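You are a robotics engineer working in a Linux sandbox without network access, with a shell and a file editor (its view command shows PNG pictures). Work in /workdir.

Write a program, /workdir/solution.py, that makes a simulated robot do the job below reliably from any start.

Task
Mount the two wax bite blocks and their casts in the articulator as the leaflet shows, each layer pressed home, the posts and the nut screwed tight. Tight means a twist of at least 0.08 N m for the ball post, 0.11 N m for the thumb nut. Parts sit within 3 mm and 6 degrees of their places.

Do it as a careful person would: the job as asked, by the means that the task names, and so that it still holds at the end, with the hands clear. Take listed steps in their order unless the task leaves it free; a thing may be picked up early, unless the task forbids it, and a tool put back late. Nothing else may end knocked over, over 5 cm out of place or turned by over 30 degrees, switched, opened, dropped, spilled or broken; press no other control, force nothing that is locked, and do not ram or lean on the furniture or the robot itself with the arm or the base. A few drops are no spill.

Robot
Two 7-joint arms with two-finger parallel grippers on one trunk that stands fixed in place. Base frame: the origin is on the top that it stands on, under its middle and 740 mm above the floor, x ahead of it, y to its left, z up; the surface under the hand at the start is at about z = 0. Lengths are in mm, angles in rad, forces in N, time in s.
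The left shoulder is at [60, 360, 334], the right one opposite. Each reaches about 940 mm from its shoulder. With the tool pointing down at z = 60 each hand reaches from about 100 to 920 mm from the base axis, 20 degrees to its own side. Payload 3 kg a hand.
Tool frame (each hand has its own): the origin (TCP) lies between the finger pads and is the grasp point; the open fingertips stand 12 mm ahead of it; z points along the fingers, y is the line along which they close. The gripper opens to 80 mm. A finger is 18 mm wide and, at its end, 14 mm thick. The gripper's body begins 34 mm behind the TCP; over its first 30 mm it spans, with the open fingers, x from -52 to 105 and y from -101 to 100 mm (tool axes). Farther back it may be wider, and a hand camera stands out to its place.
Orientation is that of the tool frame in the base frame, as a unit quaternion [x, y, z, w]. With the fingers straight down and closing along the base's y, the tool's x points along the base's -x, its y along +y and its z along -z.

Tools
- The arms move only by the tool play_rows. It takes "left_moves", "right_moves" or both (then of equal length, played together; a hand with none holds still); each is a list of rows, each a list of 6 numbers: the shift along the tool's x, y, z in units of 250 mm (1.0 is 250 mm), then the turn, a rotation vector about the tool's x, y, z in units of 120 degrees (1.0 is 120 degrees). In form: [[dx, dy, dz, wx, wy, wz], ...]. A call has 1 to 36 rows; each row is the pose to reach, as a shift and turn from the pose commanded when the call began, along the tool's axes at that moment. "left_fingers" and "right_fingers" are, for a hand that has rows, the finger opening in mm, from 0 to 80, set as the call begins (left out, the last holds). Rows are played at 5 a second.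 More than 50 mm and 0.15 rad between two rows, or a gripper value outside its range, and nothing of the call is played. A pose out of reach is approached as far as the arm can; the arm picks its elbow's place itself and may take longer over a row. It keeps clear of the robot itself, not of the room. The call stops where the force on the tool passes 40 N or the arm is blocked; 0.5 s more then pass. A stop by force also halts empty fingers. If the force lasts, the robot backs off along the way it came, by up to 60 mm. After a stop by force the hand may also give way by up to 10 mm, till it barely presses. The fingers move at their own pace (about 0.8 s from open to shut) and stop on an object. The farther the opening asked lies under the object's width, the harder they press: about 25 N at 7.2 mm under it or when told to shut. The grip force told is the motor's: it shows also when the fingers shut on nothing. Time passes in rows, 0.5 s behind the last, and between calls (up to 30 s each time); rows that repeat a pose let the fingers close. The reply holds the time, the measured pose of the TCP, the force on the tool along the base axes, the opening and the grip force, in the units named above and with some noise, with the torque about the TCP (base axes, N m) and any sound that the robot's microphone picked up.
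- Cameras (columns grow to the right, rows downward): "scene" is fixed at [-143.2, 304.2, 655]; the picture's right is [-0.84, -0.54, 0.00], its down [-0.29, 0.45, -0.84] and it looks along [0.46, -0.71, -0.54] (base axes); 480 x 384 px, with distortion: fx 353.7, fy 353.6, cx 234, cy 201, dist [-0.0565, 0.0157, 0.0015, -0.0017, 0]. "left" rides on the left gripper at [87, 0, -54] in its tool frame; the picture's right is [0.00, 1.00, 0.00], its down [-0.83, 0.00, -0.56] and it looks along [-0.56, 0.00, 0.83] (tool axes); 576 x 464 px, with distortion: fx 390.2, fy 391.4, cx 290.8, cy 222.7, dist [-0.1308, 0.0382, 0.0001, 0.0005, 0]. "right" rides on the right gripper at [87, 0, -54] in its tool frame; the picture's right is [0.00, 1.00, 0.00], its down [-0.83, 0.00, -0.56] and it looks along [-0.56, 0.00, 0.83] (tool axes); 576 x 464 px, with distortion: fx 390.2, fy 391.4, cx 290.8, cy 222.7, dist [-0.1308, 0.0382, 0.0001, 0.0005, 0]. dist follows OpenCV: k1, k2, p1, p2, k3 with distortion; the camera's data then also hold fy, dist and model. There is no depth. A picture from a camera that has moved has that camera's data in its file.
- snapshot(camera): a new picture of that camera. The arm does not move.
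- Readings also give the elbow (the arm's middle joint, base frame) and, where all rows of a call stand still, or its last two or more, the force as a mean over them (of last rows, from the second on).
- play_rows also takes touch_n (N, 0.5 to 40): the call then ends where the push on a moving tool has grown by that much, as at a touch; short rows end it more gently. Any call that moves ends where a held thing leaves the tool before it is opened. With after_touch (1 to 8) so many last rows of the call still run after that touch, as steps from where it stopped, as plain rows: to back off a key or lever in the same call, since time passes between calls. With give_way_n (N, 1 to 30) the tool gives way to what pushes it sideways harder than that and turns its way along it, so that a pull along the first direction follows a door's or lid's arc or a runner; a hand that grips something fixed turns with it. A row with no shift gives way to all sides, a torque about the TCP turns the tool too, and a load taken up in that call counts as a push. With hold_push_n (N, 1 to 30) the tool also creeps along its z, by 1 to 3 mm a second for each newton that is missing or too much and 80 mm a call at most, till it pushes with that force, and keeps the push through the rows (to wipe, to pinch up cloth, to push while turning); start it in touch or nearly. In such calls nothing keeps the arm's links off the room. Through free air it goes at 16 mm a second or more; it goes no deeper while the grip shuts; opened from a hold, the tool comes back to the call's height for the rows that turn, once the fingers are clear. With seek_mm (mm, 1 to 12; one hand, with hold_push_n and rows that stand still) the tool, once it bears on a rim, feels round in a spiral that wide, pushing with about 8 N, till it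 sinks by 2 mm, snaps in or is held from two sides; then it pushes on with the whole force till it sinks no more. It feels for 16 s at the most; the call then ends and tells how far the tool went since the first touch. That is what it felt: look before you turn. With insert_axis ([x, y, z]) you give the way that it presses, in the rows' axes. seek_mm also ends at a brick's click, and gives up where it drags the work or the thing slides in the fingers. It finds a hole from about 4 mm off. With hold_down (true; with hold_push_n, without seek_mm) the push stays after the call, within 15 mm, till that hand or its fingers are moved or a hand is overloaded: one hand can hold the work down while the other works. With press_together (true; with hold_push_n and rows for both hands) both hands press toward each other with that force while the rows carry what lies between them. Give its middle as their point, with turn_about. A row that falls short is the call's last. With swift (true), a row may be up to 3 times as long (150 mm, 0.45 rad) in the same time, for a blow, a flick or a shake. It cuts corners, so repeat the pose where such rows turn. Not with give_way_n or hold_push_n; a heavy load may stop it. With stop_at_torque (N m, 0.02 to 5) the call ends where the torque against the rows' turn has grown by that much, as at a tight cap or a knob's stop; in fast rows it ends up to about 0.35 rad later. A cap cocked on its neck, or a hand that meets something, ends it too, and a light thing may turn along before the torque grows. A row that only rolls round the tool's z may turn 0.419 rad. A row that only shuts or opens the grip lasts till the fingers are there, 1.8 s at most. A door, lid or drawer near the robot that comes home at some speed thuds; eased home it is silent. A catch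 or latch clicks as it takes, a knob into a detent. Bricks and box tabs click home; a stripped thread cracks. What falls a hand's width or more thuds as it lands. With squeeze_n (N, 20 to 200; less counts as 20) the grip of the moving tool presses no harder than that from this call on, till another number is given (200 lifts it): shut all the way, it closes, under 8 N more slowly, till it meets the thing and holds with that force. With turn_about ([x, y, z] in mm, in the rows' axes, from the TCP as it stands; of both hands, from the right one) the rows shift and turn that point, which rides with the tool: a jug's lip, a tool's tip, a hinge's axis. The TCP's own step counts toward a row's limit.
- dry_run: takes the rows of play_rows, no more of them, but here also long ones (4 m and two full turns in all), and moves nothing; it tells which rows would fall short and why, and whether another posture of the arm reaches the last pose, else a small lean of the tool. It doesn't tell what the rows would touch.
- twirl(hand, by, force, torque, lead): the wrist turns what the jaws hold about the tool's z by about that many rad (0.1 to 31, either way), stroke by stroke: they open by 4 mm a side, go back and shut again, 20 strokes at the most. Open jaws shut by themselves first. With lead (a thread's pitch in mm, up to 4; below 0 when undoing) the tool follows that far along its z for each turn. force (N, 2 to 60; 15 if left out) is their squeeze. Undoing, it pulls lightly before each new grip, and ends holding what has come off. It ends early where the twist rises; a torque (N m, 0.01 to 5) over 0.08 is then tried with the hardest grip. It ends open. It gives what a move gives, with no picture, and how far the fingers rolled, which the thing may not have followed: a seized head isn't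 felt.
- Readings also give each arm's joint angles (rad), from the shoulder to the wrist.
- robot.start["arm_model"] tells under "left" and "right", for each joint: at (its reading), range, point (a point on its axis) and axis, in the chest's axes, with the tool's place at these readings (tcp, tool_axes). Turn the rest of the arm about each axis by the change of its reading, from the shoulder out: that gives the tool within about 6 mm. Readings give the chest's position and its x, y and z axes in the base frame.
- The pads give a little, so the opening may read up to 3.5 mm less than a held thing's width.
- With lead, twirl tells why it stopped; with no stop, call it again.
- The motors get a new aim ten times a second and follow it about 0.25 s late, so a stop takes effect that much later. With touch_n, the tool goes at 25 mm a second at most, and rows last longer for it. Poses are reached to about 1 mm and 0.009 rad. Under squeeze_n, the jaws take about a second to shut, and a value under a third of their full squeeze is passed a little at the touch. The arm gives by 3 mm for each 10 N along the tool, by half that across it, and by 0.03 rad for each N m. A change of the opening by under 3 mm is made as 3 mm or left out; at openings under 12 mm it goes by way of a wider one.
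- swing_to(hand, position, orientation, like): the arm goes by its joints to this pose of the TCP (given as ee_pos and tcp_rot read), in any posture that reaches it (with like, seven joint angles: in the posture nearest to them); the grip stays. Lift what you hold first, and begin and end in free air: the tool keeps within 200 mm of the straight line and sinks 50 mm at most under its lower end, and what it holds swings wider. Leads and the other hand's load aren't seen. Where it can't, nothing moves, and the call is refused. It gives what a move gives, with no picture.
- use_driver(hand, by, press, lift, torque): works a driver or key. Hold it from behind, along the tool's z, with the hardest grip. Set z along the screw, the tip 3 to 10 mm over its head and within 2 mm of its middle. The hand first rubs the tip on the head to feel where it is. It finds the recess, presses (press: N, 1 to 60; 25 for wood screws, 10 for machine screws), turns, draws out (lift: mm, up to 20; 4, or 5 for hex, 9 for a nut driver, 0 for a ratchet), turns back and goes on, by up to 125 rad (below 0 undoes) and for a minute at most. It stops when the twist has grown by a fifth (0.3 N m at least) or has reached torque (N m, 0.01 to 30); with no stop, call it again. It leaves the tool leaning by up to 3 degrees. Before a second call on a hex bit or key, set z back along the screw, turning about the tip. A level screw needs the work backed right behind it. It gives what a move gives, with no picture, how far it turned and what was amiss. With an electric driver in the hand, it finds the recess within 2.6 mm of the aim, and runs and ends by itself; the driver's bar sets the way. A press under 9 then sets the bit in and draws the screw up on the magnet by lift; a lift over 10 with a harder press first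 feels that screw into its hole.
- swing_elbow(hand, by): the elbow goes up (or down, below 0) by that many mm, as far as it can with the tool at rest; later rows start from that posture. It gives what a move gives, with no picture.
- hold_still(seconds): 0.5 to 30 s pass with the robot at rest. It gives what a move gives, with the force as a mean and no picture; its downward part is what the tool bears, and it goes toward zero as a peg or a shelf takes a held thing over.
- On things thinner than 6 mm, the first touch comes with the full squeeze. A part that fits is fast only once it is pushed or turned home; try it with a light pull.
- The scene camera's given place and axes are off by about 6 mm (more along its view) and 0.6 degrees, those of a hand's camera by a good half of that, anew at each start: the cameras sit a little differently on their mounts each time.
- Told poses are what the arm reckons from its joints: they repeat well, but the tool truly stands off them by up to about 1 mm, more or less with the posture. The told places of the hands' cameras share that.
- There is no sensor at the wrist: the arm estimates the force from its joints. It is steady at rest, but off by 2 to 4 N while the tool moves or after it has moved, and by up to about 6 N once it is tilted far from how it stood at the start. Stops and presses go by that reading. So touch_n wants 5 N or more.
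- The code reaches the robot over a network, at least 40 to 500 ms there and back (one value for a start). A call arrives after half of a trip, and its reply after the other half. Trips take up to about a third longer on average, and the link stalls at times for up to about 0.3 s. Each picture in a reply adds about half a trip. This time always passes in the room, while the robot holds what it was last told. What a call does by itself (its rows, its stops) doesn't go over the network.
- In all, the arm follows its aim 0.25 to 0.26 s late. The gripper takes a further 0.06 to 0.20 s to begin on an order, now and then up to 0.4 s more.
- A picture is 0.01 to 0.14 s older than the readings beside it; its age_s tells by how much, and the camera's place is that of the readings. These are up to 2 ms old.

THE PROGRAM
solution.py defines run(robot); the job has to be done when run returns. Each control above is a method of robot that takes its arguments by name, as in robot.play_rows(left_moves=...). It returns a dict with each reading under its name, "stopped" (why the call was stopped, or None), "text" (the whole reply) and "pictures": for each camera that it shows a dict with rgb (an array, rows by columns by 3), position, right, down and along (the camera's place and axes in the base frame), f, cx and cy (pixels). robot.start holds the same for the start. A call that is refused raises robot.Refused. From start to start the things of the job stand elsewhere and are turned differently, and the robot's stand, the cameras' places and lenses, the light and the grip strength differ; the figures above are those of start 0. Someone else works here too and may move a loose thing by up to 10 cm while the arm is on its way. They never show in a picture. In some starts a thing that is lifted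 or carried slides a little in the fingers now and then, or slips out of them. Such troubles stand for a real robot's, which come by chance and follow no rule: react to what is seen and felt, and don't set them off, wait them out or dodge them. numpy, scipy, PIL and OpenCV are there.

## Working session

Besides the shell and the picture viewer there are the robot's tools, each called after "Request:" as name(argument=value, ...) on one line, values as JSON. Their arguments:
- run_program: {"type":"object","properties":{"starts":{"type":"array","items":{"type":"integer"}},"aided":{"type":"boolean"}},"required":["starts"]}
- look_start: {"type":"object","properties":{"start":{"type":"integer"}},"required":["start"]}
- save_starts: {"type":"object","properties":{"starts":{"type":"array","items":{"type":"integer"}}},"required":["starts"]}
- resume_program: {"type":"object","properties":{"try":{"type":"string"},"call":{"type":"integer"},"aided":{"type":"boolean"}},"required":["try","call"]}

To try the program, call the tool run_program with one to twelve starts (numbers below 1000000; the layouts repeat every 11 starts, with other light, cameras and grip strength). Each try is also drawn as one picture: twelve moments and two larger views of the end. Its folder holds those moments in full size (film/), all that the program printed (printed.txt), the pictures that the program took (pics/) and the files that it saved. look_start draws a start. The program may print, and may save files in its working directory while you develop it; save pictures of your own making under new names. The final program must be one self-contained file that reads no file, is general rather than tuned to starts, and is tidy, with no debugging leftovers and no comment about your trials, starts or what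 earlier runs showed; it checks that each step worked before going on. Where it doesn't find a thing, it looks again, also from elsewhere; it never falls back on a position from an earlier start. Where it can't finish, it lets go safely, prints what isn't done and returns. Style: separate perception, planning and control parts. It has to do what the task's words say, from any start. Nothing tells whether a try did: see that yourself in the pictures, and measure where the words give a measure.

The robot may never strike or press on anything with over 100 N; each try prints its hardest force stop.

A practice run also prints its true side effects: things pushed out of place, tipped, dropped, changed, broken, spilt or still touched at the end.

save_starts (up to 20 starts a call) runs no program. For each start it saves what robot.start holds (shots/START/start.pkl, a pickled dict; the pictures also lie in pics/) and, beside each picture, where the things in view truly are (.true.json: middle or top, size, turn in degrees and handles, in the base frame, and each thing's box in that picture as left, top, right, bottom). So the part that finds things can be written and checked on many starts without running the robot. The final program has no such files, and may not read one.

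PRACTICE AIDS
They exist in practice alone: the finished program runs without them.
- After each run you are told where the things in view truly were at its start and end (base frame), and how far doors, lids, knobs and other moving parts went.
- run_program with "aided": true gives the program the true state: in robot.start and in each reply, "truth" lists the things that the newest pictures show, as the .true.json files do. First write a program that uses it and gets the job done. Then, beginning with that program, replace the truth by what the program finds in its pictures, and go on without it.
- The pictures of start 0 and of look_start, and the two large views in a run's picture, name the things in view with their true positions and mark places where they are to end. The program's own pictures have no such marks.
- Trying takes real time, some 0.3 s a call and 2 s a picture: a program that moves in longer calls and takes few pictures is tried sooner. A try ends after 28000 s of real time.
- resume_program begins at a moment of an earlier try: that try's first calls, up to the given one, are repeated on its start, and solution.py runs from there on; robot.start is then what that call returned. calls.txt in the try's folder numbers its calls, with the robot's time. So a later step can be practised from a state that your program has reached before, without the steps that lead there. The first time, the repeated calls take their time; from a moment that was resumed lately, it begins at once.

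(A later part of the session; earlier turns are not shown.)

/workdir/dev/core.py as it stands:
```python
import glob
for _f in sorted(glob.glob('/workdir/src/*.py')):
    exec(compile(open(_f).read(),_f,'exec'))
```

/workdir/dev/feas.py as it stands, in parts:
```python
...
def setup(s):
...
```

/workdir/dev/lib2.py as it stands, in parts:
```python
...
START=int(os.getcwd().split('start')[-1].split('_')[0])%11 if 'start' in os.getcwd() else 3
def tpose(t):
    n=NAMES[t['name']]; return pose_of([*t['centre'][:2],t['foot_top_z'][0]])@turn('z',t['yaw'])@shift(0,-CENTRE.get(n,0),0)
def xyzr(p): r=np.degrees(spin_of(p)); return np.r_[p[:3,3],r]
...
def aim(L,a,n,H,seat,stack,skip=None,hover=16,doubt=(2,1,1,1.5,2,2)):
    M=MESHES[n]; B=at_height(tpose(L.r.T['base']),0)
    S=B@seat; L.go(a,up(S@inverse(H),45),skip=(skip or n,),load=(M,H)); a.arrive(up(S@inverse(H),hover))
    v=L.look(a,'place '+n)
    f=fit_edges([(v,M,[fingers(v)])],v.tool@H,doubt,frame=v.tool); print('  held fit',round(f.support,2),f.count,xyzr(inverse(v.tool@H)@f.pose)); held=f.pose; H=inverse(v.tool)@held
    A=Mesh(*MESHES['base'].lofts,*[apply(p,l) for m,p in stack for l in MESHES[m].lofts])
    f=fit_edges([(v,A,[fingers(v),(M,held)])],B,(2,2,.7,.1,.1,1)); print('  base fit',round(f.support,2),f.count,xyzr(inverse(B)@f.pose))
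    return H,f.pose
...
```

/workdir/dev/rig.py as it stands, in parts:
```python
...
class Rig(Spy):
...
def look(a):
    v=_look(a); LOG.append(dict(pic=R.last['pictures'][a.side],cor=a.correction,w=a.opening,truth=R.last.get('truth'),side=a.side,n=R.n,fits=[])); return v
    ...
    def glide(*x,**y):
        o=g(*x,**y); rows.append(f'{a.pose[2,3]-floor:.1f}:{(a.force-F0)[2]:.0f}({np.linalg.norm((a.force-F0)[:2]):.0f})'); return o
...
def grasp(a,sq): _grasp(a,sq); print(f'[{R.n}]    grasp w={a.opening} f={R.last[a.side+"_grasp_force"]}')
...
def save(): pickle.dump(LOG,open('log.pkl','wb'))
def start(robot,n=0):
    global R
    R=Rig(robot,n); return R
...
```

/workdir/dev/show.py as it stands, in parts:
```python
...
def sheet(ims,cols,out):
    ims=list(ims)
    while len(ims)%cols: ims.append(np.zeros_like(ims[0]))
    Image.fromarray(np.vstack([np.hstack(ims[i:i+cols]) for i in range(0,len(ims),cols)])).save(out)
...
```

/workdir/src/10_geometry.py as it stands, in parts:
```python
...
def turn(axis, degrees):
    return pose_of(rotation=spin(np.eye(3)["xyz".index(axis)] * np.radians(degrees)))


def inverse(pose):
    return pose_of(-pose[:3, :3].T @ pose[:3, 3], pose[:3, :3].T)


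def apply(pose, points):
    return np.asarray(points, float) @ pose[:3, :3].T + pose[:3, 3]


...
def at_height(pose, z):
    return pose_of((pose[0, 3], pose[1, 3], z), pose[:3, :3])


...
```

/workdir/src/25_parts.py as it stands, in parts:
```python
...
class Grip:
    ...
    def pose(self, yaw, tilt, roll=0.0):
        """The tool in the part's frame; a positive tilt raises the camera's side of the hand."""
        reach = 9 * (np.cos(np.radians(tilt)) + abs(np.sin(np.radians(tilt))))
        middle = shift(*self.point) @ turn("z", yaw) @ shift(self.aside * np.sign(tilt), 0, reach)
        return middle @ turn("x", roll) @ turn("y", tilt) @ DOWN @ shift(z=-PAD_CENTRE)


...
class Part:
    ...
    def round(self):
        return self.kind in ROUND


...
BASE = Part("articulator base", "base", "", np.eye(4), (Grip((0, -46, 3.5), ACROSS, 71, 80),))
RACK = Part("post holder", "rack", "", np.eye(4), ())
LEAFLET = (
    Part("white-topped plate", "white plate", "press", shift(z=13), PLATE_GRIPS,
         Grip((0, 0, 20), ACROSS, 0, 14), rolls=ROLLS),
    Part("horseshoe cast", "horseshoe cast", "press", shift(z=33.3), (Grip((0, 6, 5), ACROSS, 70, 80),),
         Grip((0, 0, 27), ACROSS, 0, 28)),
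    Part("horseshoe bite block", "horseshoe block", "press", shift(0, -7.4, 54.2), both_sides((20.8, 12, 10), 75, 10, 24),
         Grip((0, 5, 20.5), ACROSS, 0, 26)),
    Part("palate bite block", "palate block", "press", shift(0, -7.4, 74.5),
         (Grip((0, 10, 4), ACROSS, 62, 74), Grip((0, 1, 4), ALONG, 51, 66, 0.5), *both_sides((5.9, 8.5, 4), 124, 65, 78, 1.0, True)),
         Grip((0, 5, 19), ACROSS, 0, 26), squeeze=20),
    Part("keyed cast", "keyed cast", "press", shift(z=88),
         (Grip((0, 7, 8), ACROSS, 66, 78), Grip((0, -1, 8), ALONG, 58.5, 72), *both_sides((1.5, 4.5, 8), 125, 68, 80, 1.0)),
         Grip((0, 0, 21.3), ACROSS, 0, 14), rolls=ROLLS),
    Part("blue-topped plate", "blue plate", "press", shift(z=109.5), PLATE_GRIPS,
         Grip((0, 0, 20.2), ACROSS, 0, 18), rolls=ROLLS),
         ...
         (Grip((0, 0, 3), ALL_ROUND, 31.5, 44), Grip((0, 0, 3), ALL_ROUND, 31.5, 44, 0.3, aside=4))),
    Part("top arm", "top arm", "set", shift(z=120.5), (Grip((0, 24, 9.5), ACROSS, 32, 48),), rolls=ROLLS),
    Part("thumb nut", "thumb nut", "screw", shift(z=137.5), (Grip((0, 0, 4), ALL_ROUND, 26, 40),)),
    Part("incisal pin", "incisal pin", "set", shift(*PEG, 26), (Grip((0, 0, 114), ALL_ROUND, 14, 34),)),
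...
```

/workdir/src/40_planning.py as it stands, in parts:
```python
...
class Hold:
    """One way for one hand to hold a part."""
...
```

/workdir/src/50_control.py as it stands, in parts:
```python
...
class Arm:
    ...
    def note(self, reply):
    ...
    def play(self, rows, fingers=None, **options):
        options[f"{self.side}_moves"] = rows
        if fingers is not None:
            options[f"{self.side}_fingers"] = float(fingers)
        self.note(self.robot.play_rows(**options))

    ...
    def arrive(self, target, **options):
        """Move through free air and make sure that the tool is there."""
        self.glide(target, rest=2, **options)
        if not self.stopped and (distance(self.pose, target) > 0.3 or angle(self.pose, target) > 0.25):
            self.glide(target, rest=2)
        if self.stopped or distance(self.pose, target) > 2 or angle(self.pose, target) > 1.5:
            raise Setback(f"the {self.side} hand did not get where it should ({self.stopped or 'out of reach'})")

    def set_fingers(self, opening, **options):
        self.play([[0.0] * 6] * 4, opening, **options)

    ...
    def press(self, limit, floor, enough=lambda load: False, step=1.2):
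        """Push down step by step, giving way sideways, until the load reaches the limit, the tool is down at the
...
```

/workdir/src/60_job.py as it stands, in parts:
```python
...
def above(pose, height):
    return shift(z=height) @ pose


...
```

View /workdir/start0/pics/000_scene.png

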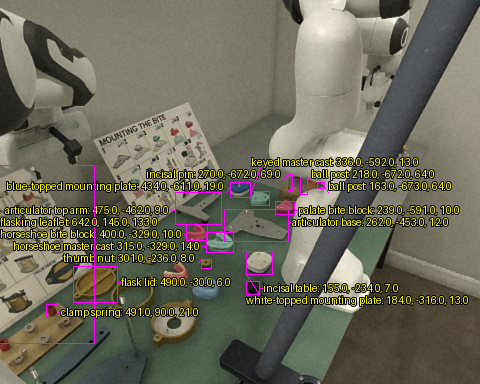

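```bash
cd /workdir && cat dev/lib2.py dev/show.py dev/layouts.py; sed -n 1,40p dev/shapes.py; ls runs; ls runs/023_start3 runs/023_start3/pics | head -50; tail -30 runs/023_start3/printed.txt
```

```text
import sys,time,pickle; sys.path.insert(0,'/workdir/dev')
from core import *
from layouts import NAMES
np.set_printoptions(precision=1,suppress=True,linewidth=200)
CENTRE={'base':-5,'top arm':-2.5,'horseshoe cast':-1,'keyed cast':-1,'horseshoe block':2,'palate block':2}
import os
START=int(os.getcwd().split('start')[-1].split('_')[0])%11 if 'start' in os.getcwd() else 3
def tpose(t):
    n=NAMES[t['name']]; return pose_of([*t['centre'][:2],t['foot_top_z'][0]])@turn('z',t['yaw'])@shift(0,-CENTRE.get(n,0),0)
def xyzr(p): r=np.degrees(spin_of(p)); return np.r_[p[:3,3],r]
KNOWN=('time','left','right','chest','stops so far')
def extra(t): return ' | '.join(l for l in t.split('\n') if not l.startswith(KNOWN))
class Spy:
    """robot proxy that keeps truth and pictures"""
    def __init__(s,r): s.r=r; s.start=dict(pickle.load(open('/workdir/shots/%d/start.pkl'%START,'rb')),**{k:v for k,v in r.start.items() if v is not None}); s.Refused=r.Refused; s.T={}; s.pics=[]; s.take(r.start); s.last=r.start
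    def take(s,o):
        posts=[t for t in o.get('truth',[]) if t['name']=='ball post']
        if posts: s.posts=posts
        for t in o.get('truth',[]):
            if t['name'] in NAMES: s.T[NAMES[t['name']]]=t
    def __getattr__(s,n):
        f=getattr(s.r,n)
        def g(**k):
            o=f(**k); s.take(o); s.last=o
            if 'time' in o: s.time=o['time']
            return o
        return g
class Lab:
    def __init__(s,robot,cal=None):
        s.r=Spy(robot); s.arms={k:Arm(s.r,k) for k in('left','right')}; s.views=[]
        for k,a in s.arms.items():
            if cal: c=cal[k]; a.correction=pose_of(c[:3],spin(np.array(c[3:])/1000))
    def look(s,a,tag=''):
        v=a.look(); s.views.append(dict(pic=s.r.last['pictures'][a.side],cor=a.correction,w=a.opening,tag=tag,truth=s.r.last.get('truth'),side=a.side)); pickle.dump(s.views,open('views.pkl','wb')); return v
    def rep(s,a,tag): print(' ',tag,a.pose[:3,3],'F',a.force,'Tz %.3f'%a.torque[2],'w',a.opening,extra(a.text))
    def pt(s,n): t=s.r.T[n]; print('   TRUE',n,t['centre'],t['yaw'],t['tilt'],t['foot_top_z'])
    def things(s,a,skip=()):
        D={n:placed_balls(MESHES[n],tpose(t)) for n,t in s.r.T.items() if n in MESHES and n!='post'}
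        for i,t in enumerate(s.r.posts): D[f'post{i}']=placed_balls(MESHES['post'],tpose(t))
        o=s.arms['left' if a.side=='right' else 'right']
        D['other']=np.vstack([o.chain.column(),np.vstack(o.chain.links(o.joints))+(0,0,0,20)])
        y,z=np.meshgrid(np.arange(-700,700,20),np.arange(0,270,15)); D['leaflet']=np.c_[542+0.576*z.ravel()+11.5,y.ravel(),z.ravel(),np.full(y.size,10)]
        D['mast']=np.c_[np.linspace((-30,0,0),(-90,0,500),12),np.full(12,65)]
        return {k:v for k,v in D.items() if k not in skip}
    def go(s,a,tool,skip=(),load=None,q=None):
        if q is None:
            q,c=a.chain.postures(tool); q=q[0]; assert np.isfinite(c[0]),'no posture'
        t=time.time(); way=Space(a.chain,s.things(a,skip)).route(a.joints,q,a.opening,load); t=time.time()-t
        assert way is not None,'no route'
        for j in way:
            t0=s.r.time if hasattr(s.r,'__dict__') and 'time' in s.r.__dict__ else 0; j0=a.joints
            a.swing(j); print('  swing dq %.2f in %.1fs; joints off %.3f; tool off %.1f; plan %.1fs'%(np.abs(j-j0).max(),s.r.time-t0,np.abs(a.joints-j).max(),distance(a.pose,a.chain.forward(j)[0][0]),t),extra(a.text)[:200])
    def park(s,a): s.go(a,shift(300,360 if a.side=='left' else -360,620)@DOWN)
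def grip(p,yaw,tilt): return shift(*p)@turn('z',yaw)@turn('y',tilt)@DOWN@shift(z=-PAD_CENTRE)
def fingers(v): return (finger_mesh(v.opening),v.tool)
def up(p,z): return shift(z=z)@p
CAL3={'left':[0.97,-2.94,-0.1,1.37,-2.05,-0.84],'right':[3.01,2.02,-0.2,-0.2,-1.77,-2.41]}

def press(a,F0,force,travel,ref,step=1.2,show=True):
    z0=a.pose[2,3]; drift=np.zeros(2)
    for i in range(40):
        load=a.force-F0
        if load[2]>=force or z0-a.pose[2,3]>travel or a.stopped: break
        side=np.zeros(2)
        if load[2]>3.5: drift+=0.05*load[:2]; side=np.clip(drift+0.1*load[:2],-1,1)
        a.glide(shift(*side,-step)@a.pose,rest=2)
        if show and ((a.force-F0)[2]>2 or extra(a.text)): print('    ',xyzr(ref(a.pose)),'F',a.force-F0,extra(a.text))
def pick(L,a,n,g,w,squeeze=200,P=None,doubt=(2,2,.5,.1,.1,2)):
    M=MESHES[n]; given=P is not None
    for k in range(3):
        if not given: P=at_height(tpose(L.r.T[n]),0)
        if a.opening<75: a.set_fingers(80)
        L.go(a,up(P@g,65)); v=L.look(a,'pick '+n)
        if given or distance(P,tpose(L.r.T[n]))<4: break
    f=fit_edges([(v,M,[fingers(v)])],P,doubt); print('  pick fit',round(f.support,2),xyzr(inverse(P)@f.pose)); P=f.pose
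    a.glide(up(P@g,35),fingers=w); a.arrive(P@g,pace=10); F0=a.force; a.set_fingers(0,squeeze_n=squeeze); a.set_fingers(0,squeeze_n=squeeze); L.rep(a,'grip'); print('   dF',a.force-F0,L.r.last[a.side+'_grasp_force']); H=inverse(a.pose)@P
    a.glide(up(a.pose,45),pace=10); return H
def aim(L,a,n,H,seat,stack,skip=None,hover=16,doubt=(2,1,1,1.5,2,2)):
    M=MESHES[n]; B=at_height(tpose(L.r.T['base']),0)
    S=B@seat; L.go(a,up(S@inverse(H),45),skip=(skip or n,),load=(M,H)); a.arrive(up(S@inverse(H),hover))
    v=L.look(a,'place '+n)
    f=fit_edges([(v,M,[fingers(v)])],v.tool@H,doubt,frame=v.tool); print('  held fit',round(f.support,2),f.count,xyzr(inverse(v.tool@H)@f.pose)); held=f.pose; H=inverse(v.tool)@held
    A=Mesh(*MESHES['base'].lofts,*[apply(p,l) for m,p in stack for l in MESHES[m].lofts])
    f=fit_edges([(v,A,[fingers(v),(M,held)])],B,(2,2,.7,.1,.1,1)); print('  base fit',round(f.support,2),f.count,xyzr(inverse(B)@f.pose))
    return H,f.pose
def layer(L,a,n,g,w,seat,stack,squeeze=200,push=16,pressat=None):
    print('=====',n); M=MESHES[n]
    H=pick(L,a,n,g,w,squeeze); H,B=aim(L,a,n,H,seat,stack); S=B@seat
    T=S@inverse(H); a.arrive(up(T,9)); F0=a.force; a.glide(up(T,6),pace=3)
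    press(a,F0,push,12,lambda p:inverse(S)@p@H)
    a.glide(up(a.pose,(a.force[2]-F0[2])/3.3),pace=2); a.set_fingers(w); a.glide(up(a.pose,40),pace=10)
    def check():
        a.set_fingers(80); v=L.look(a,'after '+n); f=fit_edges([(v,M,[fingers(v)])],S,(2,2,2,1.5,1.5,2)); print('  after fit',round(f.support,2),xyzr(inverse(B)@f.pose)); L.pt(n); return f.pose
    now=check()
    if pressat:
        p,yaw,tilt,w2=pressat; T=S@grip(p,yaw,tilt); a.glide(up(T,45),fingers=w2); a.arrive(up(T,16)); F0=a.force
        press(a,F0,27,16,lambda p:inverse(S)@p@shift(z=12),1.5)
        a.glide(up(a.pose,45),pace=10); now=check()
    stack.append((n,seat)); return B

def best(L,a,n,P,S,points,yaws,tilts,w,friends=(),rise=(65,45)):
    T=L.things(a); sp=Space(a.chain,T,(n,)); T2={k:v for k,v in T.items() if k!=n}; sq=Space(a.chain,T2,('base',*friends))
    C=[(p,y,t) for p in points for y in yaws for t in tilts]; G=np.array([grip(*c) for c in C])
    c1,_=sp.stances(P@G,w,rise[0]); c2,_=sq.stances(S@G,w,rise[1]); c=c1+c2+[abs(x[2])/60 for x in C]
    for i in np.argsort(c)[:3]: print('  option',C[i],round(c1[i],2),round(c2[i],2))
    return G[c.argmin()]
import pickle,sys,numpy as np,cv2
from PIL import Image
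def crop(l,c,size):
    p=l['pic']; d=np.array(c)-p['position']; z=d@p['along']
    u=d@p['right']/z*p['f']+p['cx']; v=d@p['down']/z*p['f']+p['cy']; r=size/2/z*p['f']
    s=380/(2*r)
    M=np.array([[-s,0,190+s*u],[0,-s,190+s*v]])
    return cv2.warpAffine(p['rgb'],M,(380,380),flags=cv2.INTER_CUBIC)
def sheet(ims,cols,out):
    ims=list(ims)
    while len(ims)%cols: ims.append(np.zeros_like(ims[0]))
    Image.fromarray(np.vstack([np.hstack(ims[i:i+cols]) for i in range(0,len(ims),cols)])).save(out)
if __name__=='__main__':
    log=pickle.load(open('runs/006_start3/log.pkl','rb'))
    ims=[]
    for n,c,s in(('white-topped mounting plate',[158,-108,13],100),('horseshoe master cast',[320,-16,14],100),('horseshoe bite block',[461,-2,10],90)):
        L=[(i,l) for i,l in enumerate(log) if l['tag']==n]
        print(n,[(i,np.round(l['pic']['along'],1).tolist()) for i,l in L])
        ims+=[crop(l,c,s) for i,l in (L[:1]+L[-4:])]
    sheet(ims,5,'/tmp/a.png')
import json,numpy as np
NAMES={'articulator base':'base','articulator top arm':'top arm','incisal pin':'incisal pin','white-topped mounting plate':'white plate','horseshoe master cast':'horseshoe cast','horseshoe bite block':'horseshoe block','palate bite block':'palate block','keyed master cast':'keyed cast','blue-topped mounting plate':'blue plate','incisal table':'incisal table','thumb nut':'thumb nut','post holder':'rack','ball post':'post','bite leaflet':'leaflet'}
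def things(s):
    T={}
    for c in('scene','left','right'):
        for t in json.load(open(f'/workdir/shots/{s}/pics/000_{c}.true.json'))['things']:
            T[(t['name'],tuple(t['centre']))]=t
    return list(T.values())
if __name__=='__main__':
    for s in range(11):
        print(s,'; '.join(f"{NAMES[t['name']]} {t['centre'][0]:.0f},{t['centre'][1]:.0f},{t['yaw']:.0f}" for t in sorted(things(s),key=lambda t:t['name']) if t['name'] in NAMES))
import sys; sys.path.insert(0,'/workdir/dev')
from core import *
import pickle,json,os
from show import sheet
np.set_printoptions(precision=2,suppress=True,linewidth=200)
def loadv(run):
    log=pickle.load(open(f'/workdir/runs/{run}/log.pkl','rb')); cal=pickle.load(open(f'/workdir/runs/{run}/cal.pkl','rb')); out=[]
    for l in log:
        c=cal[l['side']]; v=View(l['pic'],pose_of(c[:3],spin(c[3:]/1000)),l['w']); v.tag=l['tag']; v.side=l['side']; v.run=run; out.append(v)
    return out
def truth(s):
    T={}
    for c in('scene','left','right'):
        for t in json.load(open(f'/workdir/shots/{s}/pics/000_{c}.true.json'))['things']: T[t['name']]=t
    return T
def draw(view,items,size=None,out=380,gamma=0.75):
    """items: (mesh,pose,others)"""
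    L=[outline(view,m,p,o,1.5) for m,p,o in items]; px=np.vstack([l.pixels for l in L])
    if len(px)==0: return np.zeros((out,out,3),np.uint8)
    c=(px.min(0)+px.max(0))/2; r=(px.max(0)-px.min(0)).max()/2*1.15+4 if size is None else size; s=out/2/r
    M=np.array([[-s,0,out/2+s*c[0]],[0,-s,out/2+s*c[1]]])
    im=cv2.warpAffine((255*(view.rgb/255)**gamma).astype(np.uint8),M,(out,out),flags=cv2.INTER_CUBIC)
    for q in px@M[:,:2].T+M[:,2]:
        x,y=np.rint(q).astype(int)
        if 0<=x<out and 0<=y<out: im[y,x]=(255,255,0)
    return im
def flat(P): return np.concatenate([np.ravel(v) for v in P.values()]).astype(float)
def unflat(P,x):
    o={};i=0
    for k,v in P.items():
        v=np.array(v,float); o[k]=x[i:i+v.size].reshape(v.shape); i+=v.size
    return o
def fit_shape(build,P,groups,prior=2.0,widths=(4,3,3,2,2,1.5,1.5,1,1,1,1),posesd=(5,5,0.4,.02,.02,5),viewsd=0.12,fixed=()):
    """groups: list of dict(views,pose,others(view))"""
    x0=flat(P); x=x0.copy(); n=len(x)
    sd=flat({k:np.full(np.shape(v),1e-3 if k in fixed else prior) for k,v in P.items()})
    steps=[np.zeros(6) for g in groups]
    for w in widths:
        M=build(unflat(P,x)); dV=np.stack([(build(unflat(P,x+0.01*e)).points-M.points)/0.01 for e in np.eye(n)],-1)
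        N=n+6*len(groups); H=np.zeros((N,N)); b=np.zeros(N); sup=[]
002_start1
003_start1
004_start8
005_start3
006_start3
007_start7
008_start3
009_start3
010_start3
011_start3
012_start3
013_start3
014_start3
015_start3
016_start3
017_start0
018_start0
019_start0
020_start3
021_start3
022_start3
023_start3
runs/023_start3:
calls.txt
film
film.png
log.pkl
pics
printed.txt
solution.py
state.pkl

runs/023_start3/pics:
117_scene.json
117_scene.png
129_left.json
129_left.png
138_left.json
138_left.png
151_left.json
151_left.png
155_left.json
155_left.png
165_left.json
165_left.png
179_left.json
179_left.png
182_left.json
182_left.png
190_left.json
190_left.png
211_left.json
211_left.png
217_left.json
217_left.png
[117]    ! heard: snap
[117]    press over floor 7.6:1(1) 6.8:1(1) 5.8:2(1) 5.4:2(1)
   TRUE palate bite block [ 0.1 -8.  74.   0.   0.  -1. ] tilt 0 [74.0, 95.0]
[121] bring keyed cast
[121] for_mounting keyed cast . -> <3.0 l w68 y305 t0 r0 > l w68 y305 t0 r0 @[ 305.9 -163.4   87.4] -96> 1s
[121] take keyed cast l w68 y305 t0 r0
      fit locate s=0.86 n=358 d=[-0.1 -0.2 -0.   0.1  0.   0.5] sd=[0.1 0.1 0.1 0.1 0.1 0.1]
[128]    grasp w=67.3 f=31.6
[131] press_on left l w68 y305 t0 r0
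      fit measure_held s=0.84 n=452 d=[ 0.7 -0.8 -0.2 -0.1  0.1  0.1] sd=[0.1 0.  0.1 0.1 0.1 0.1]
      fit locate_articulator s=0.63 n=1309 d=[-0.1  0.4  0.9  0.1  0.1 -0. ] sd=[0.1 0.1 0.2 0.1 0.1 0.1]
[142]    ! heard: snap
[142]    press over floor 7.3:0(0) 6.0:-0(1) 5.1:-0(1) 4.0:0(1) 3.7:2(1) 2.8:4(1)
   TRUE keyed cast [-0.4 -0.  87.   0.   0.   0. ] tilt 0 [87.0, 113.0]
[146] bring blue-topped plate
[146] for_mounting blue-topped plate . -> <1.0 l w70 y270 t18 r0 > l w70 y270 t18 r0 @[ 306.  -163.6  109.8] -96> 2s
[146] take blue-topped plate l w70 y270 t18 r0
      fit locate s=0.85 n=386 d=[ 0.1  0.2  0.2  0.1 -0.  -0.5] sd=[0.1 0.1 0.1 0.1 0.1 0.2]
[152]    grasp w=69.7 f=30.8
[154] press_on left l w70 y270 t18 r0
      fit measure_held s=0.84 n=477 d=[ 0.5 -0.1 -0.1  0.   0.5  0.1] sd=[0.1 0.  0.1 0.1 0.1 0.2]
      fit locate_articulator s=0.73 n=701 d=[-0.3  0.2 -0.2  0.  -0.1 -0.1] sd=[0.1 0.1 0.2 0.1 0.1 0.1]
[171]    ! heard: snap
[171]    press over floor 7.7:1(1) 6.6:1(1) 5.8:3(2) 4.6:2(2) 4.5:4(4) 3.4:5(2) 3.3:7(0) 3.3:9(1) 3.2:12(2) 3.1:16(4) 3.0:17(1) 2.1:17(2)
   TRUE blue-topped plate [ -0.5  -0.  108.    0.    0.    0. ] tilt 0 [108.0, 146.0]
[175] bring first ball post
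[175] for_mounting first ball post . -> <0.6 l w18 y60 t0 r0 > l w18 y270 t0 r0 @[ 365.  -219.5   13.3] -96> 3s
[175] take first ball post l w18 y60 t0 r0
      fit locate s=0.79 n=136 d=[-0.3 -0.6  0.1 -0.2  0.1  0. ] sd=[0.2 0.3 0.3 0.3 0.2 0. ]
[183]    grasp w=17.3 f=30.8
```

```bash
cd /workdir && sed -i 's/shift(0, -7.4, 54.2)/shift(0, -7.8, 54.0)/; s/shift(0, -7.4, 74.5)/shift(0, -7.8, 74.0)/; s/"press", shift(z=88)/"press", shift(z=87.3)/; s/shift(z=109.5)/shift(z=108.5)/; s/shift(z=120.5)/shift(z=119.5)/; s/shift(z=137.5)/shift(z=136.5)/; s/shift(z=33.3)/shift(z=33)/' src/25_parts.py
cat >> dev/rig.py <<'EOF'
def dump(job,hold=None):
    pickle.dump((hold and (hold.side,hold.yaw,hold.tilt,job.load[1].grips.index(hold.grip)),job.load and job.load[2],{k.name:v for k,v in job.things.items()}),open('state.pkl','wb'))
def load_state(job,run,part=None,cal='020_start3'):
    for k,c in pickle.load(open(f'/workdir/runs/{cal}/cal.pkl','rb')).items(): job.arms[k].correction=c
    import feas
    pl,W=feas.setup(START); job.bench.fixtures=pl.bench.fixtures; job.bench.free_spots=pl.bench.free_spots
    s=pickle.load(open(f'/workdir/runs/{run}/state.pkl','rb'))
    if len(s)==5: s=((*s[:3],0),s[3],s[4])
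    h,in_hand,things=s
    job.things.update({p:things[p.name] for p in (BASE,RACK,*LEAFLET)})
    if h:
        hold=Hold(h[0],part.grips[h[3]],h[1],h[2]); job.load=(job.arms[h[0]],part,in_hand); return job.arms[h[0]],hold
def rep(a,tag,ref=np.eye(4)): print(f'[{R.n}] {tag}',xyzr(inverse(ref)@a.pose@inverse(DOWN)),'F',a.force,'T',np.round(a.torque,3).tolist(),'w',a.opening)
def relposts():
    B=inverse(tpose(R.T['base']))
    for t in R.posts:
        p=apply(B,t['centre'])
        if np.linalg.norm(p[:2])<120: print('   TRUE post',p,'yaw',t['yaw'],'tilt',t['tilt'],t['foot_top_z'],{k:v for k,v in t.items() if k not in('name','centre','yaw','tilt','foot_top_z','box','size')})
EOF
cat > solution.py <<'EOF'
import sys; sys.path.insert(0,'/workdir/dev')
import rig
from rig import *
def run(robot):
    R=rig.start(robot,186); job=Job(R); part=LEAFLET[6]; arm,hold=load_state(job,'023_start3',part)
    try:
        tool=job.aim(arm,hold,16); relposts()
        arm.arrive(above(tool,12),pace=5); rep(arm,'over',tool@inverse(DOWN))
        load=arm.press(5,tool[2,3]-1,step=1.0); ref=tool@inverse(DOWN); rep(arm,'pressed',ref); arm.look(); relposts()
        for k in range(10):
            rows=[[0,0,0,0,0,(i+1)*15/120] for i in range(4)]; rows+=rows[-1:]*2
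            arm.play(rows,hold_push_n=4,stop_at_torque=0.3); rep(arm,'turned',ref)
            if k%3==0: arm.look(); relposts()
            if arm.stopped: break
            arm.set_fingers(28); rep(arm,'  open',ref)
            arm.glide(arm.pose@turn('z',-60),spin_pace=20); arm.grasp(200); rep(arm,'  shut',ref)
        arm.look(); relposts()
    finally: rig.save()
EOF
```

```text
(no output)
```

Request:
resume_program(try="023_start3", call=186, aided=true)

```text
start 3: the program ran to its end; ended at 456 s after 71 calls; force stops 0; side effects: ar post1 is still touched; picture: runs/024_start3/film.png
truly, at the start (base frame, mm): articulator base middle [302.0, -163.0, 12.0], turned -96.0 degrees; articulator top arm middle [475.0, -162.0, 9.0], turned 0.0 degrees; incisal pin middle [346.0, -383.0, 69.0], turned -81.0 degrees; white-topped mounting plate middle [158.0, -108.0, 13.0], turned -81.0 degrees; horseshoe master cast middle [320.0, -16.0, 14.0], turned -98.0 degrees; horseshoe bite block middle [461.0, -2.0, 10.0], turned -78.0 degrees; palate bite block middle [212.0, -298.0, 10.0], turned -100.0 degrees; keyed master cast middle [343.0, -299.0, 13.0], turned -88.0 degrees; blue-topped mounting plate middle [477.0, -305.0, 19.0], turned -71.0 degrees; ball post middle [241.0, -399.0, 64.0], turned 99.0 degrees; ball post middle [295.0, -390.0, 64.0], turned 99.0 degrees; incisal table middle [138.0, 9.0, 7.0], turned 115.0 degrees; thumb nut middle [430.0, 64.0, 8.0], turned 90.0 degrees; post holder middle [295.0, -390.0, 17.0], turned -81.0 degrees; bite leaflet middle [642.0, -160.0, 133.0], turned -90.0 degrees; orange towel middle [251.0, -583.0, 18.0], its own corners [[272.0, -569.0, 3.0], [321.0, -685.0, 12.0], [185.0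, -613.0, 6.0], [235.0, -440.0, 3.0]], 34% lying open
truly, at the end (base frame, mm): articulator base middle [301.0, -163.0, 12.0], turned -96.0 degrees; articulator top arm middle [475.0, -162.0, 9.0], turned 0.0 degrees; incisal pin middle [346.0, -383.0, 69.0], turned -81.0 degrees; white-topped mounting plate middle [306.0, -164.0, 26.0], turned -96.0 degrees; horseshoe master cast middle [305.0, -164.0, 47.0], turned -97.0 degrees; horseshoe bite block middle [299.0, -163.0, 63.0], turned -98.0 degrees; palate bite block middle [299.0, -162.0, 84.0], turned -99.0 degrees; keyed master cast middle [305.0, -163.0, 100.0], turned -98.0 degrees; blue-topped mounting plate middle [306.0, -164.0, 127.0], turned -97.0 degrees; ball post middle [241.0, -399.0, 64.0], turned 99.0 degrees; ball post middle [364.0, -220.0, 73.0], turned 109.0 degrees; incisal table middle [138.0, 9.0, 7.0], turned 115.0 degrees; thumb nut middle [430.0, 64.0, 8.0], turned 90.0 degrees; post holder middle [295.0, -390.0, 17.0], turned -81.0 degrees; bite leaflet middle [642.0, -160.0, 133.0], turned -90.0 degrees; waxed lower denture middle [340.0, 130.0, 11.0], turned -84.0 degrees
0.4] T [-0.23, 0.12, 0.27] w 18.0
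[219] turned [ -0.4   0.8  -1.8   0.2   0.1 -60.2] F [-0.2  2.9  4.5] T [-0.42, 0.18, 0.02] w 18.0
   TRUE post [51.1 63.7 73. ] yaw -126.0 tilt 0 [15.0, 131.0] {}
[221]   open [ -0.4   0.6  -1.9   0.4   0.1 -60.5] F [ 0.4 -0.1  0.1] T [-0.04, 0.0, -0.01] w 27.9
[224]    grasp w=18.0 f=31.2
[224]   shut [-0.3  0.9 -3.8  0.1  0.1 -0.1] F [ 0.  -0.4  0.5] T [-0.25, 0.02, 0.05] w 18.0
[225] turned [ -0.5   0.7  -4.1   0.3   0.  -59.8] F [-0.8  1.6  4.2] T [-0.35, 0.1, 0.12] w 18.0
[226]   open [ -0.1   0.8  -5.3  -0.2   0.2 -59.9] F [0.6 0.3 1. ] T [-0.09, -0.01, 0.22] w 27.9
[229]    grasp w=18.0 f=30.7
[229]   shut [-0.4  0.9 -5.2  0.1  0.1 -0.2] F [-0.2 -0.5  1.1] T [-0.04, 0.13, 0.16] w 18.0
[230] turned [ -0.3   1.   -5.4   0.4   0.4 -60.3] F [0.8 0.1 3.8] T [-0.51, 0.1, 0.19] w 18.0
[231]   open [ -0.4   0.9  -5.4   0.4   0.3 -60.5] F [-1.4  1.2  0.8] T [-0.22, -0.01, 0.18] w 27.9
[234]    grasp w=18.0 f=30.9
[234]   shut [-0.5  1.  -6.2 -0.1 -0.   0. ] F [-0.2  0.1  4. ] T [0.1, -0.01, 0.13] w 18.0
[235] turned [ -0.5   1.   -6.4   0.4   0.2 -60.3] F [ 1.8 -0.4  5.2] T [-0.42, 0.2, 0.15] w 18.0
   TRUE post [51.1 63.7 73. ] yaw 84.0 tilt 0 [15.0, 131.0] {}
[237]   open [ -0.5   0.9  -6.4   0.2   0.1 -60.3] F [-0.2  0.5  0.1] T [-0.23, 0.09, 0.12] w 27.9
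[240]    grasp w=17.3 f=30.8
[240]   shut [-0.8  1.  -6.2  0.1  0.1  0.1] F [0.1 0.4 3.9] T [-0.34, -0.09, 0.17] w 17.3
[241] turned [ -0.8   1.3  -6.4   0.4   0.1 -59.9] F [1.7 0.7 5.2] T [-0.49, 0.5, 0.19] w 17.3
[242]   open [ -0.8   1.3  -6.4   0.4   0.1 -59.8] F [0.3 0.5 0. ] T [-0.26, 0.31, 0.17] w 28.6
[245]    grasp w=17.7 f=31.4
[245]   shut [-1.   1.  -6.3 -0.   0.   0.1] F [0.5 0.5 6.1] T [-0.18, 0.07, -0.02] w 17.7
[246] turned [ -1.    1.5  -6.4   0.5   0.3 -60.1] F [1.3 0.3 4.1] T [-0.24, 0.24, 0.08] w 17.7
[247]   open [ -1.    1.2  -6.4  -0.1   0.1 -59.8] F [0.4 1.5 4.4] T [-0.04, 0.12, 0.07] w 27.5
[250]    grasp w=17.7 f=30.7
[250]   shut [-1.2  1.  -6.2  0.1  0.1  0.2] F [-0.7 -0.1  2.5] T [-0.18, -0.11, 0.21] w 17.7
[251] turned [ -1.    1.5  -6.4   0.5   0.1 -59.8] F [0.7 0.2 3.3] T [-0.55, -0.05, 0.08] w 17.7
   TRUE post [51.1 63.7 73. ] yaw 61.0 tilt 0 [15.0, 131.0] {}
[253]   open [ -0.6   0.5  -6.5  -0.3  -0.3 -59.8] F [-1.1  1.3  4.2] T [-0.25, -0.16, 0.1] w 27.9
[256]    grasp w=18.0 f=31.0
[256]   shut [-0.7  0.6 -6.3 -0.   0.2  0.3] F [0.2 0.9 3.8] T [-0.42, 0.06, 0.15] w 18.0
   TRUE post [50.1 63.6 73. ] yaw 109.0 tilt 0 [15.0, 131.0] {}
```

```bash
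cd /workdir && head -40 runs/024_start3/printed.txt; cat > /tmp/v.py <<'EOF'
import pickle,sys; sys.path.insert(0,'/workdir/dev')
from show import sheet
L=pickle.load(open(f'/workdir/runs/{sys.argv[1]}/log.pkl','rb')); idx=[int(a) for a in sys.argv[2:]] or range(len(L))
print(len(L),[l['n'] for l in L])
sheet([L[i]['pic']['rgb'][...,:3] for i in idx],2,'/tmp/a.png')
EOF
python3 /tmp/v.py 024_start3 0 1 2 -1
```

```text
      fit measure_held s=0.72 n=161 d=[ 1.2  0.2 -1.5 -0.3 -0.3 -0.6] sd=[0.3 0.  0.2 0.1 0.2 1.6]
      fit locate_articulator s=0.73 n=1165 d=[ 0.3  0.   0.  -0.1 -0.   0.1] sd=[0.1 0.1 0.1 0.1 0.1 0.1]
   TRUE post [50.1 63.6 88. ] yaw 114.0 tilt 1 [30.0, 146.0] {}
[190] over [-0.2  0.4 12.   0.1 -0.1  0.2] F [-0.6  2.2 -0.2] T [-0.24, 0.09, 0.37] w 17.3
[201]    press over floor 11.8:1(1) 10.9:0(1) 10.0:0(1) 9.0:1(1) 7.6:0(1) 7.2:1(1) 5.5:-2(4) 5.5:-1(4) 5.4:1(4) 5.4:4(3) 5.4:5(2)
[201] pressed [-0.9  1.   4.4  0.1  0.   0.1] F [0.1 0.8 5.2] T [-0.21, 0.01, 0.32] w 17.3
   TRUE post [51.1 63.7 74. ] yaw 115.0 tilt 0 [16.0, 132.0] {}
[203] turned [ -0.7   1.3   4.1   0.1  -0.  -60.3] F [ 1.3 -1.8  3.2] T [-0.23, -0.15, 0.12] w 17.3
   TRUE post [51.1 63.7 74. ] yaw 54.0 tilt 0 [16.0, 132.0] {}
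[205]   open [  0.1   0.7   2.7   0.1  -0.  -60.3] F [0.3 1.4 1.4] T [-0.15, -0.13, 0.19] w 28.2
[208]    grasp w=17.3 f=30.7
[208]   shut [-0.3  0.9  2.3  0.1  0.  -0.2] F [-1.  -0.3 -0.6] T [-0.44, -0.03, -0.04] w 17.3
[209] turned [ -0.3   0.7   2.2   0.   -0.  -60.2] F [ 2.  -0.3  2.4] T [-0.26, 0.23, 0.2] w 17.3
[210]   open [ -0.4   0.2   1.    0.   -0.  -60.2] F [0.2 1.6 1. ] T [-0.12, 0.19, 0.16] w 28.2
[213]    grasp w=18.0 f=30.7
[213]   shut [-0.3  0.7  1.1 -0.2 -0.  -0.1] F [-0.8 -0.8  0.8] T [-0.16, 0.09, 0.19] w 18.0
[214] turned [ -0.5   0.7   0.8   0.2   0.2 -60.5] F [-0.8  2.6  4.2] T [-0.55, 0.26, 0.21] w 18.0
[215]   open [ -0.5   0.6   0.8   0.2   0.2 -60.6] F [0. 1. 0.] T [-0.33, 0.12, 0.21] w 27.9
[218]    grasp w=18.0 f=30.7
[218]   shut [-0.2  0.8 -1.6  0.1  0.1  0. ] F [ 0.3  2.3 -0.4] T [-0.23, 0.12, 0.27] w 18.0
[219] turned [ -0.4   0.8  -1.8   0.2   0.1 -60.2] F [-0.2  2.9  4.5] T [-0.42, 0.18, 0.02] w 18.0
   TRUE post [51.1 63.7 73. ] yaw -126.0 tilt 0 [15.0, 131.0] {}
[221]   open [ -0.4   0.6  -1.9   0.4   0.1 -60.5] F [ 0.4 -0.1  0.1] T [-0.04, 0.0, -0.01] w 27.9
[224]    grasp w=18.0 f=31.2
[224]   shut [-0.3  0.9 -3.8  0.1  0.1 -0.1] F [ 0.  -0.4  0.5] T [-0.25, 0.02, 0.05] w 18.0
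[225] turned [ -0.5   0.7  -4.1   0.3   0.  -59.8] F [-0.8  1.6  4.2] T [-0.35, 0.1, 0.12] w 18.0
[226]   open [ -0.1   0.8  -5.3  -0.2   0.2 -59.9] F [0.6 0.3 1. ] T [-0.09, -0.01, 0.22] w 27.9
[229]    grasp w=18.0 f=30.7
[229]   shut [-0.4  0.9 -5.2  0.1  0.1 -0.2] F [-0.2 -0.5  1.1] T [-0.04, 0.13, 0.16] w 18.0
[230] turned [ -0.3   1.   -5.4   0.4   0.4 -60.3] F [0.8 0.1 3.8] T [-0.51, 0.1, 0.19] w 18.0
[231]   open [ -0.4   0.9  -5.4   0.4   0.3 -60.5] F [-1.4  1.2  0.8] T [-0.22, -0.01, 0.18] w 27.9
[234]    grasp w=18.0 f=30.9
[234]   shut [-0.5  1.  -6.2 -0.1 -0.   0. ] F [-0.2  0.1  4. ] T [0.1, -0.01, 0.13] w 18.0
[235] turned [ -0.5   1.   -6.4   0.4   0.2 -60.3] F [ 1.8 -0.4  5.2] T [-0.42, 0.2, 0.15] w 18.0
   TRUE post [51.1 63.7 73. ] yaw 84.0 tilt 0 [15.0, 131.0] {}
[237]   open [ -0.5   0.9  -6.4   0.2   0.1 -60.3] F [-0.2  0.5  0.1] T [-0.23, 0.09, 0.12] w 27.9
[240]    grasp w=17.3 f=30.8
[240]   shut [-0.8  1.  -6.2  0.1  0.1  0.1] F [0.1 0.4 3.9] T [-0.34, -0.09, 0.17] w 17.3
[241] turned [ -0.8   1.3  -6.4   0.4   0.1 -59.9] F [1.7 0.7 5.2] T [-0.49, 0.5, 0.19] w 17.3
[242]   open [ -0.8   1.3  -6.4   0.4   0.1 -59.8] F [0.3 0.5 0. ] T [-0.26, 0.31, 0.17] w 28.6
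7 [188, 202, 204, 220, 236, 252, 257]
```

View /tmp/a.png

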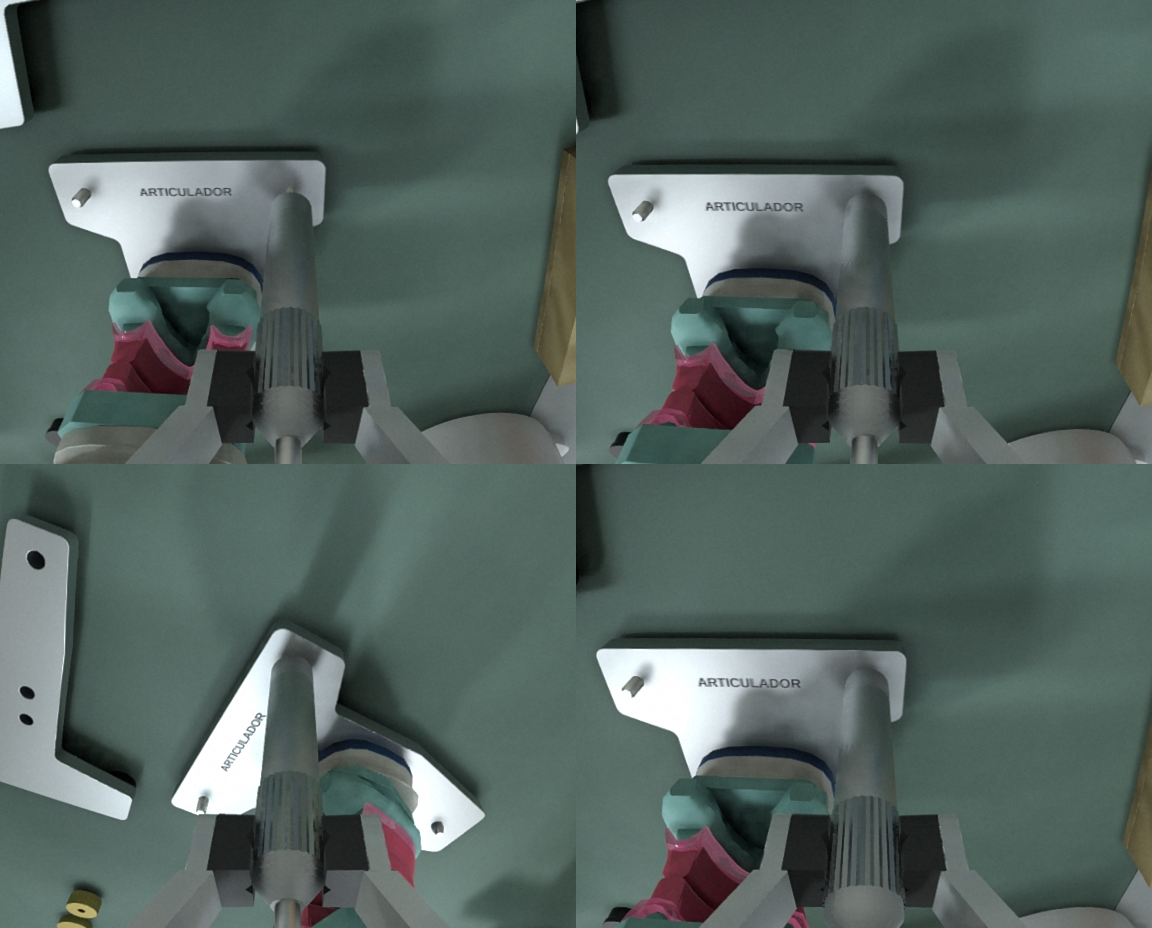

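```bash
cd /workdir && cat > solution.py <<'EOF'
import sys; sys.path.insert(0,'/workdir/dev')
import rig
from rig import *
def run(robot):
    R=rig.start(robot,202); job=Job(R); part=LEAFLET[6]; arm,hold=load_state(job,'023_start3',part)
    try:
        arm.set_fingers(0); ref=at_height(arm.pose,arm.pose[2,3])@inverse(DOWN); home=arm.pose
        for by in (0.5,1.0,1.2,1.5,1.5,1.5):
            t=R.last['time']
            arm.note(R.twirl(hand='left',by=by,force=20,torque=0.12,lead=1.0)); rep(arm,f'twirl {by} {R.last["time"]-t:.1f}s q7 {arm.joints[6]:.2f}',ref); print(R.last['text'][-400:] if by==0.5 else '')
            arm.look(); relposts()
            arm.glide(home)
    finally: rig.save()
EOF
```

```text
(no output)
```

Request:
resume_program(try="024_start3", call=201, aided=true)

```text
start 3: the program ran to its end; ended at 426 s after 19 calls; force stops 0; side effects: none; picture: runs/025_start3/film.png
truly, at the start (base frame, mm): articulator base middle [302.0, -163.0, 12.0], turned -96.0 degrees; articulator top arm middle [475.0, -162.0, 9.0], turned 0.0 degrees; incisal pin middle [346.0, -383.0, 69.0], turned -81.0 degrees; white-topped mounting plate middle [158.0, -108.0, 13.0], turned -81.0 degrees; horseshoe master cast middle [320.0, -16.0, 14.0], turned -98.0 degrees; horseshoe bite block middle [461.0, -2.0, 10.0], turned -78.0 degrees; palate bite block middle [212.0, -298.0, 10.0], turned -100.0 degrees; keyed master cast middle [343.0, -299.0, 13.0], turned -88.0 degrees; blue-topped mounting plate middle [477.0, -305.0, 19.0], turned -71.0 degrees; ball post middle [241.0, -399.0, 64.0], turned 99.0 degrees; ball post middle [295.0, -390.0, 64.0], turned 99.0 degrees; incisal table middle [138.0, 9.0, 7.0], turned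 115.0 degrees; thumb nut middle [430.0, 64.0, 8.0], turned 90.0 degrees; post holder middle [295.0, -390.0, 17.0], turned -81.0 degrees; bite leaflet middle [642.0, -160.0, 133.0], turned -90.0 degrees; orange towel middle [251.0, -583.0, 18.0], its own corners [[272.0, -569.0, 3.0], [321.0, -685.0, 12.0], [185.0, -613.0, 6.0], [235.0, -440.0, 3.0]], 34% lying open
truly, at the end (base frame, mm): articulator base middle [301.0, -164.0, 12.0], turned -96.0 degrees; articulator top arm middle [475.0, -162.0, 9.0], turned 0.0 degrees; incisal pin middle [346.0, -383.0, 69.0], turned -81.0 degrees; white-topped mounting plate middle [306.0, -164.0, 26.0], turned -96.0 degrees; horseshoe master cast middle [305.0, -164.0, 47.0], turned -97.0 degrees; horseshoe bite block middle [300.0, -163.0, 63.0], turned -98.0 degrees; palate bite block middle [300.0, -163.0, 84.0], turned -99.0 degrees; keyed master cast middle [305.0, -164.0, 100.0], turned -98.0 degrees; blue-topped mounting plate middle [306.0, -164.0, 127.0], turned -97.0 degrees; ball post middle [241.0, -399.0, 64.0], turned 99.0 degrees; ball post middle [365.0, -221.0, 73.0], turned 66.0 degrees; incisal table middle [138.0, 9.0, 7.0], turned 115.0 degrees; thumb nut middle [430.0, 64.0, 8.0], turned 90.0 degrees; post holder middle [295.0, -390.0, 17.0], turned -81.0 degrees; bite leaflet middle [642.0, -160.0, 133.0], turned -90.0 degrees; waxed lower denture middle [340.0, 130.0, 11.0], turned -84.0 degrees
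[204]    ! fingers rolled: 0.506 | strokes: 1
[204] twirl 0.5 5.5s q7 -2.51 [  0.8  -0.3  -3.2  -0.   -0.1 -28.8] F [-0.9  1.5  0.6] T [-0.27, 0.01, 0.2] w 28.6
.0, 0.0, 0.0]
right_ft_force: [-0.4, -0.1, -0.3]
right_mean force: [-0.48, 0.01, -0.35]
right_torque: [0.07, 0.04, -0.13]
right_width: 79.9
right_grasp_force: 0.1
right_joint angles: [-0.002, -0.82, 0.0, 2.018, 0.0, 1.944, -0.002]
right_elbow: [-115.0, -359.9, 610.1]
chest position: [-0.0, -0.1, 334.1]
chest axes: [[1.0, 0.0, 0.0], [0.0, 1.0, 0.0], [0.0, 0.0, 1.0]]
fingers rolled: 0.506
strokes: 1
   TRUE post [51.1 63.7 74. ] yaw 86.0 tilt 0 [16.0, 132.0] {}
[207]    ! fingers rolled: 0.995 | strokes: 1
[207] twirl 1.0 6.9s q7 -2.88 [ -0.1   0.4  -0.4   0.    0.1 -57.4] F [1.  0.2 0.3] T [-0.12, 0.21, 0.29] w 28.6

   TRUE post [50.1 63.6 74. ] yaw 30.0 tilt 0 [16.0, 131.0] {}
[210]    ! fingers rolled: 1.204 | strokes: 2
[210] twirl 1.2 7.7s q7 -2.99 [  0.1   0.2   0.3  -0.1  -0.5 -68.6] F [-0.4  0.6  1.7] T [-0.25, 0.14, 0.19] w 28.6

   TRUE post [50.  64.6 73. ] yaw -38.0 tilt 0 [16.0, 131.0] {}
[213]    ! fingers rolled: 1.501 | strokes: 2
[213] twirl 1.5 7.1s q7 -3.22 [ -0.1   0.4  -1.2  -0.1   0.5 -85.9] F [-2.4  1.3  0.5] T [-0.35, -0.1, 0.2] w 28.6

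   TRUE post [50.  64.6 73. ] yaw -123.0 tilt 0 [15.0, 131.0] {}
[216]    ! fingers rolled: 1.501 | strokes: 2
[216] twirl 1.5 7.4s q7 -3.21 [ -0.2   0.5   0.5  -0.1  -0.1 -86.2] F [0.6 1.3 0.9] T [-0.29, 0.25, 0.0] w 28.6

   TRUE post [50.  64.6 73. ] yaw 151.0 tilt 0 [15.0, 131.0] {}
[219]    ! fingers rolled: 1.501 | strokes: 2
[219] twirl 1.5 7.7s q7 -3.20 [ -0.    0.4  -0.1   0.1  -0.3 -85.7] F [0.  0.7 0.9] T [-0.03, 0.05, 0.13] w 28.2

   TRUE post [50.  64.6 73. ] yaw 66.0 tilt 0 [15.0, 131.0] {}
```

```bash
cd /workdir && tail -3 runs/025_start3/calls.txt; cat > solution.py <<'EOF'
import sys; sys.path.insert(0,'/workdir/dev')
import rig
from rig import *
def run(robot):
    R=rig.start(robot,220); job=Job(R); part=LEAFLET[6]; arm,hold=load_state(job,'023_start3',part)
    try:
        ref=at_height(arm.pose,arm.pose[2,3])@inverse(DOWN); home=above(arm.pose,-1)
        for k in range(12):
            t=R.last['time']; by=1.5
            arm.note(R.twirl(hand='left',by=by,force=20,torque=0.12,lead=1.0)); rep(arm,f'twirl {by} {R.last["time"]-t:.1f}s q7 {arm.joints[6]:.2f}',ref)
            keys={k:v for k,v in R.last.items() if not k.startswith(('left','right','chest')) and k not in('text','truth','pictures')}; print(keys)
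            arm.look(); relposts()
            arm.glide(home)
    finally: rig.save()
EOF
```

```text
218 422.3 s twirl
219 422.6 s snapshot
220 426.2 s play_rows
```

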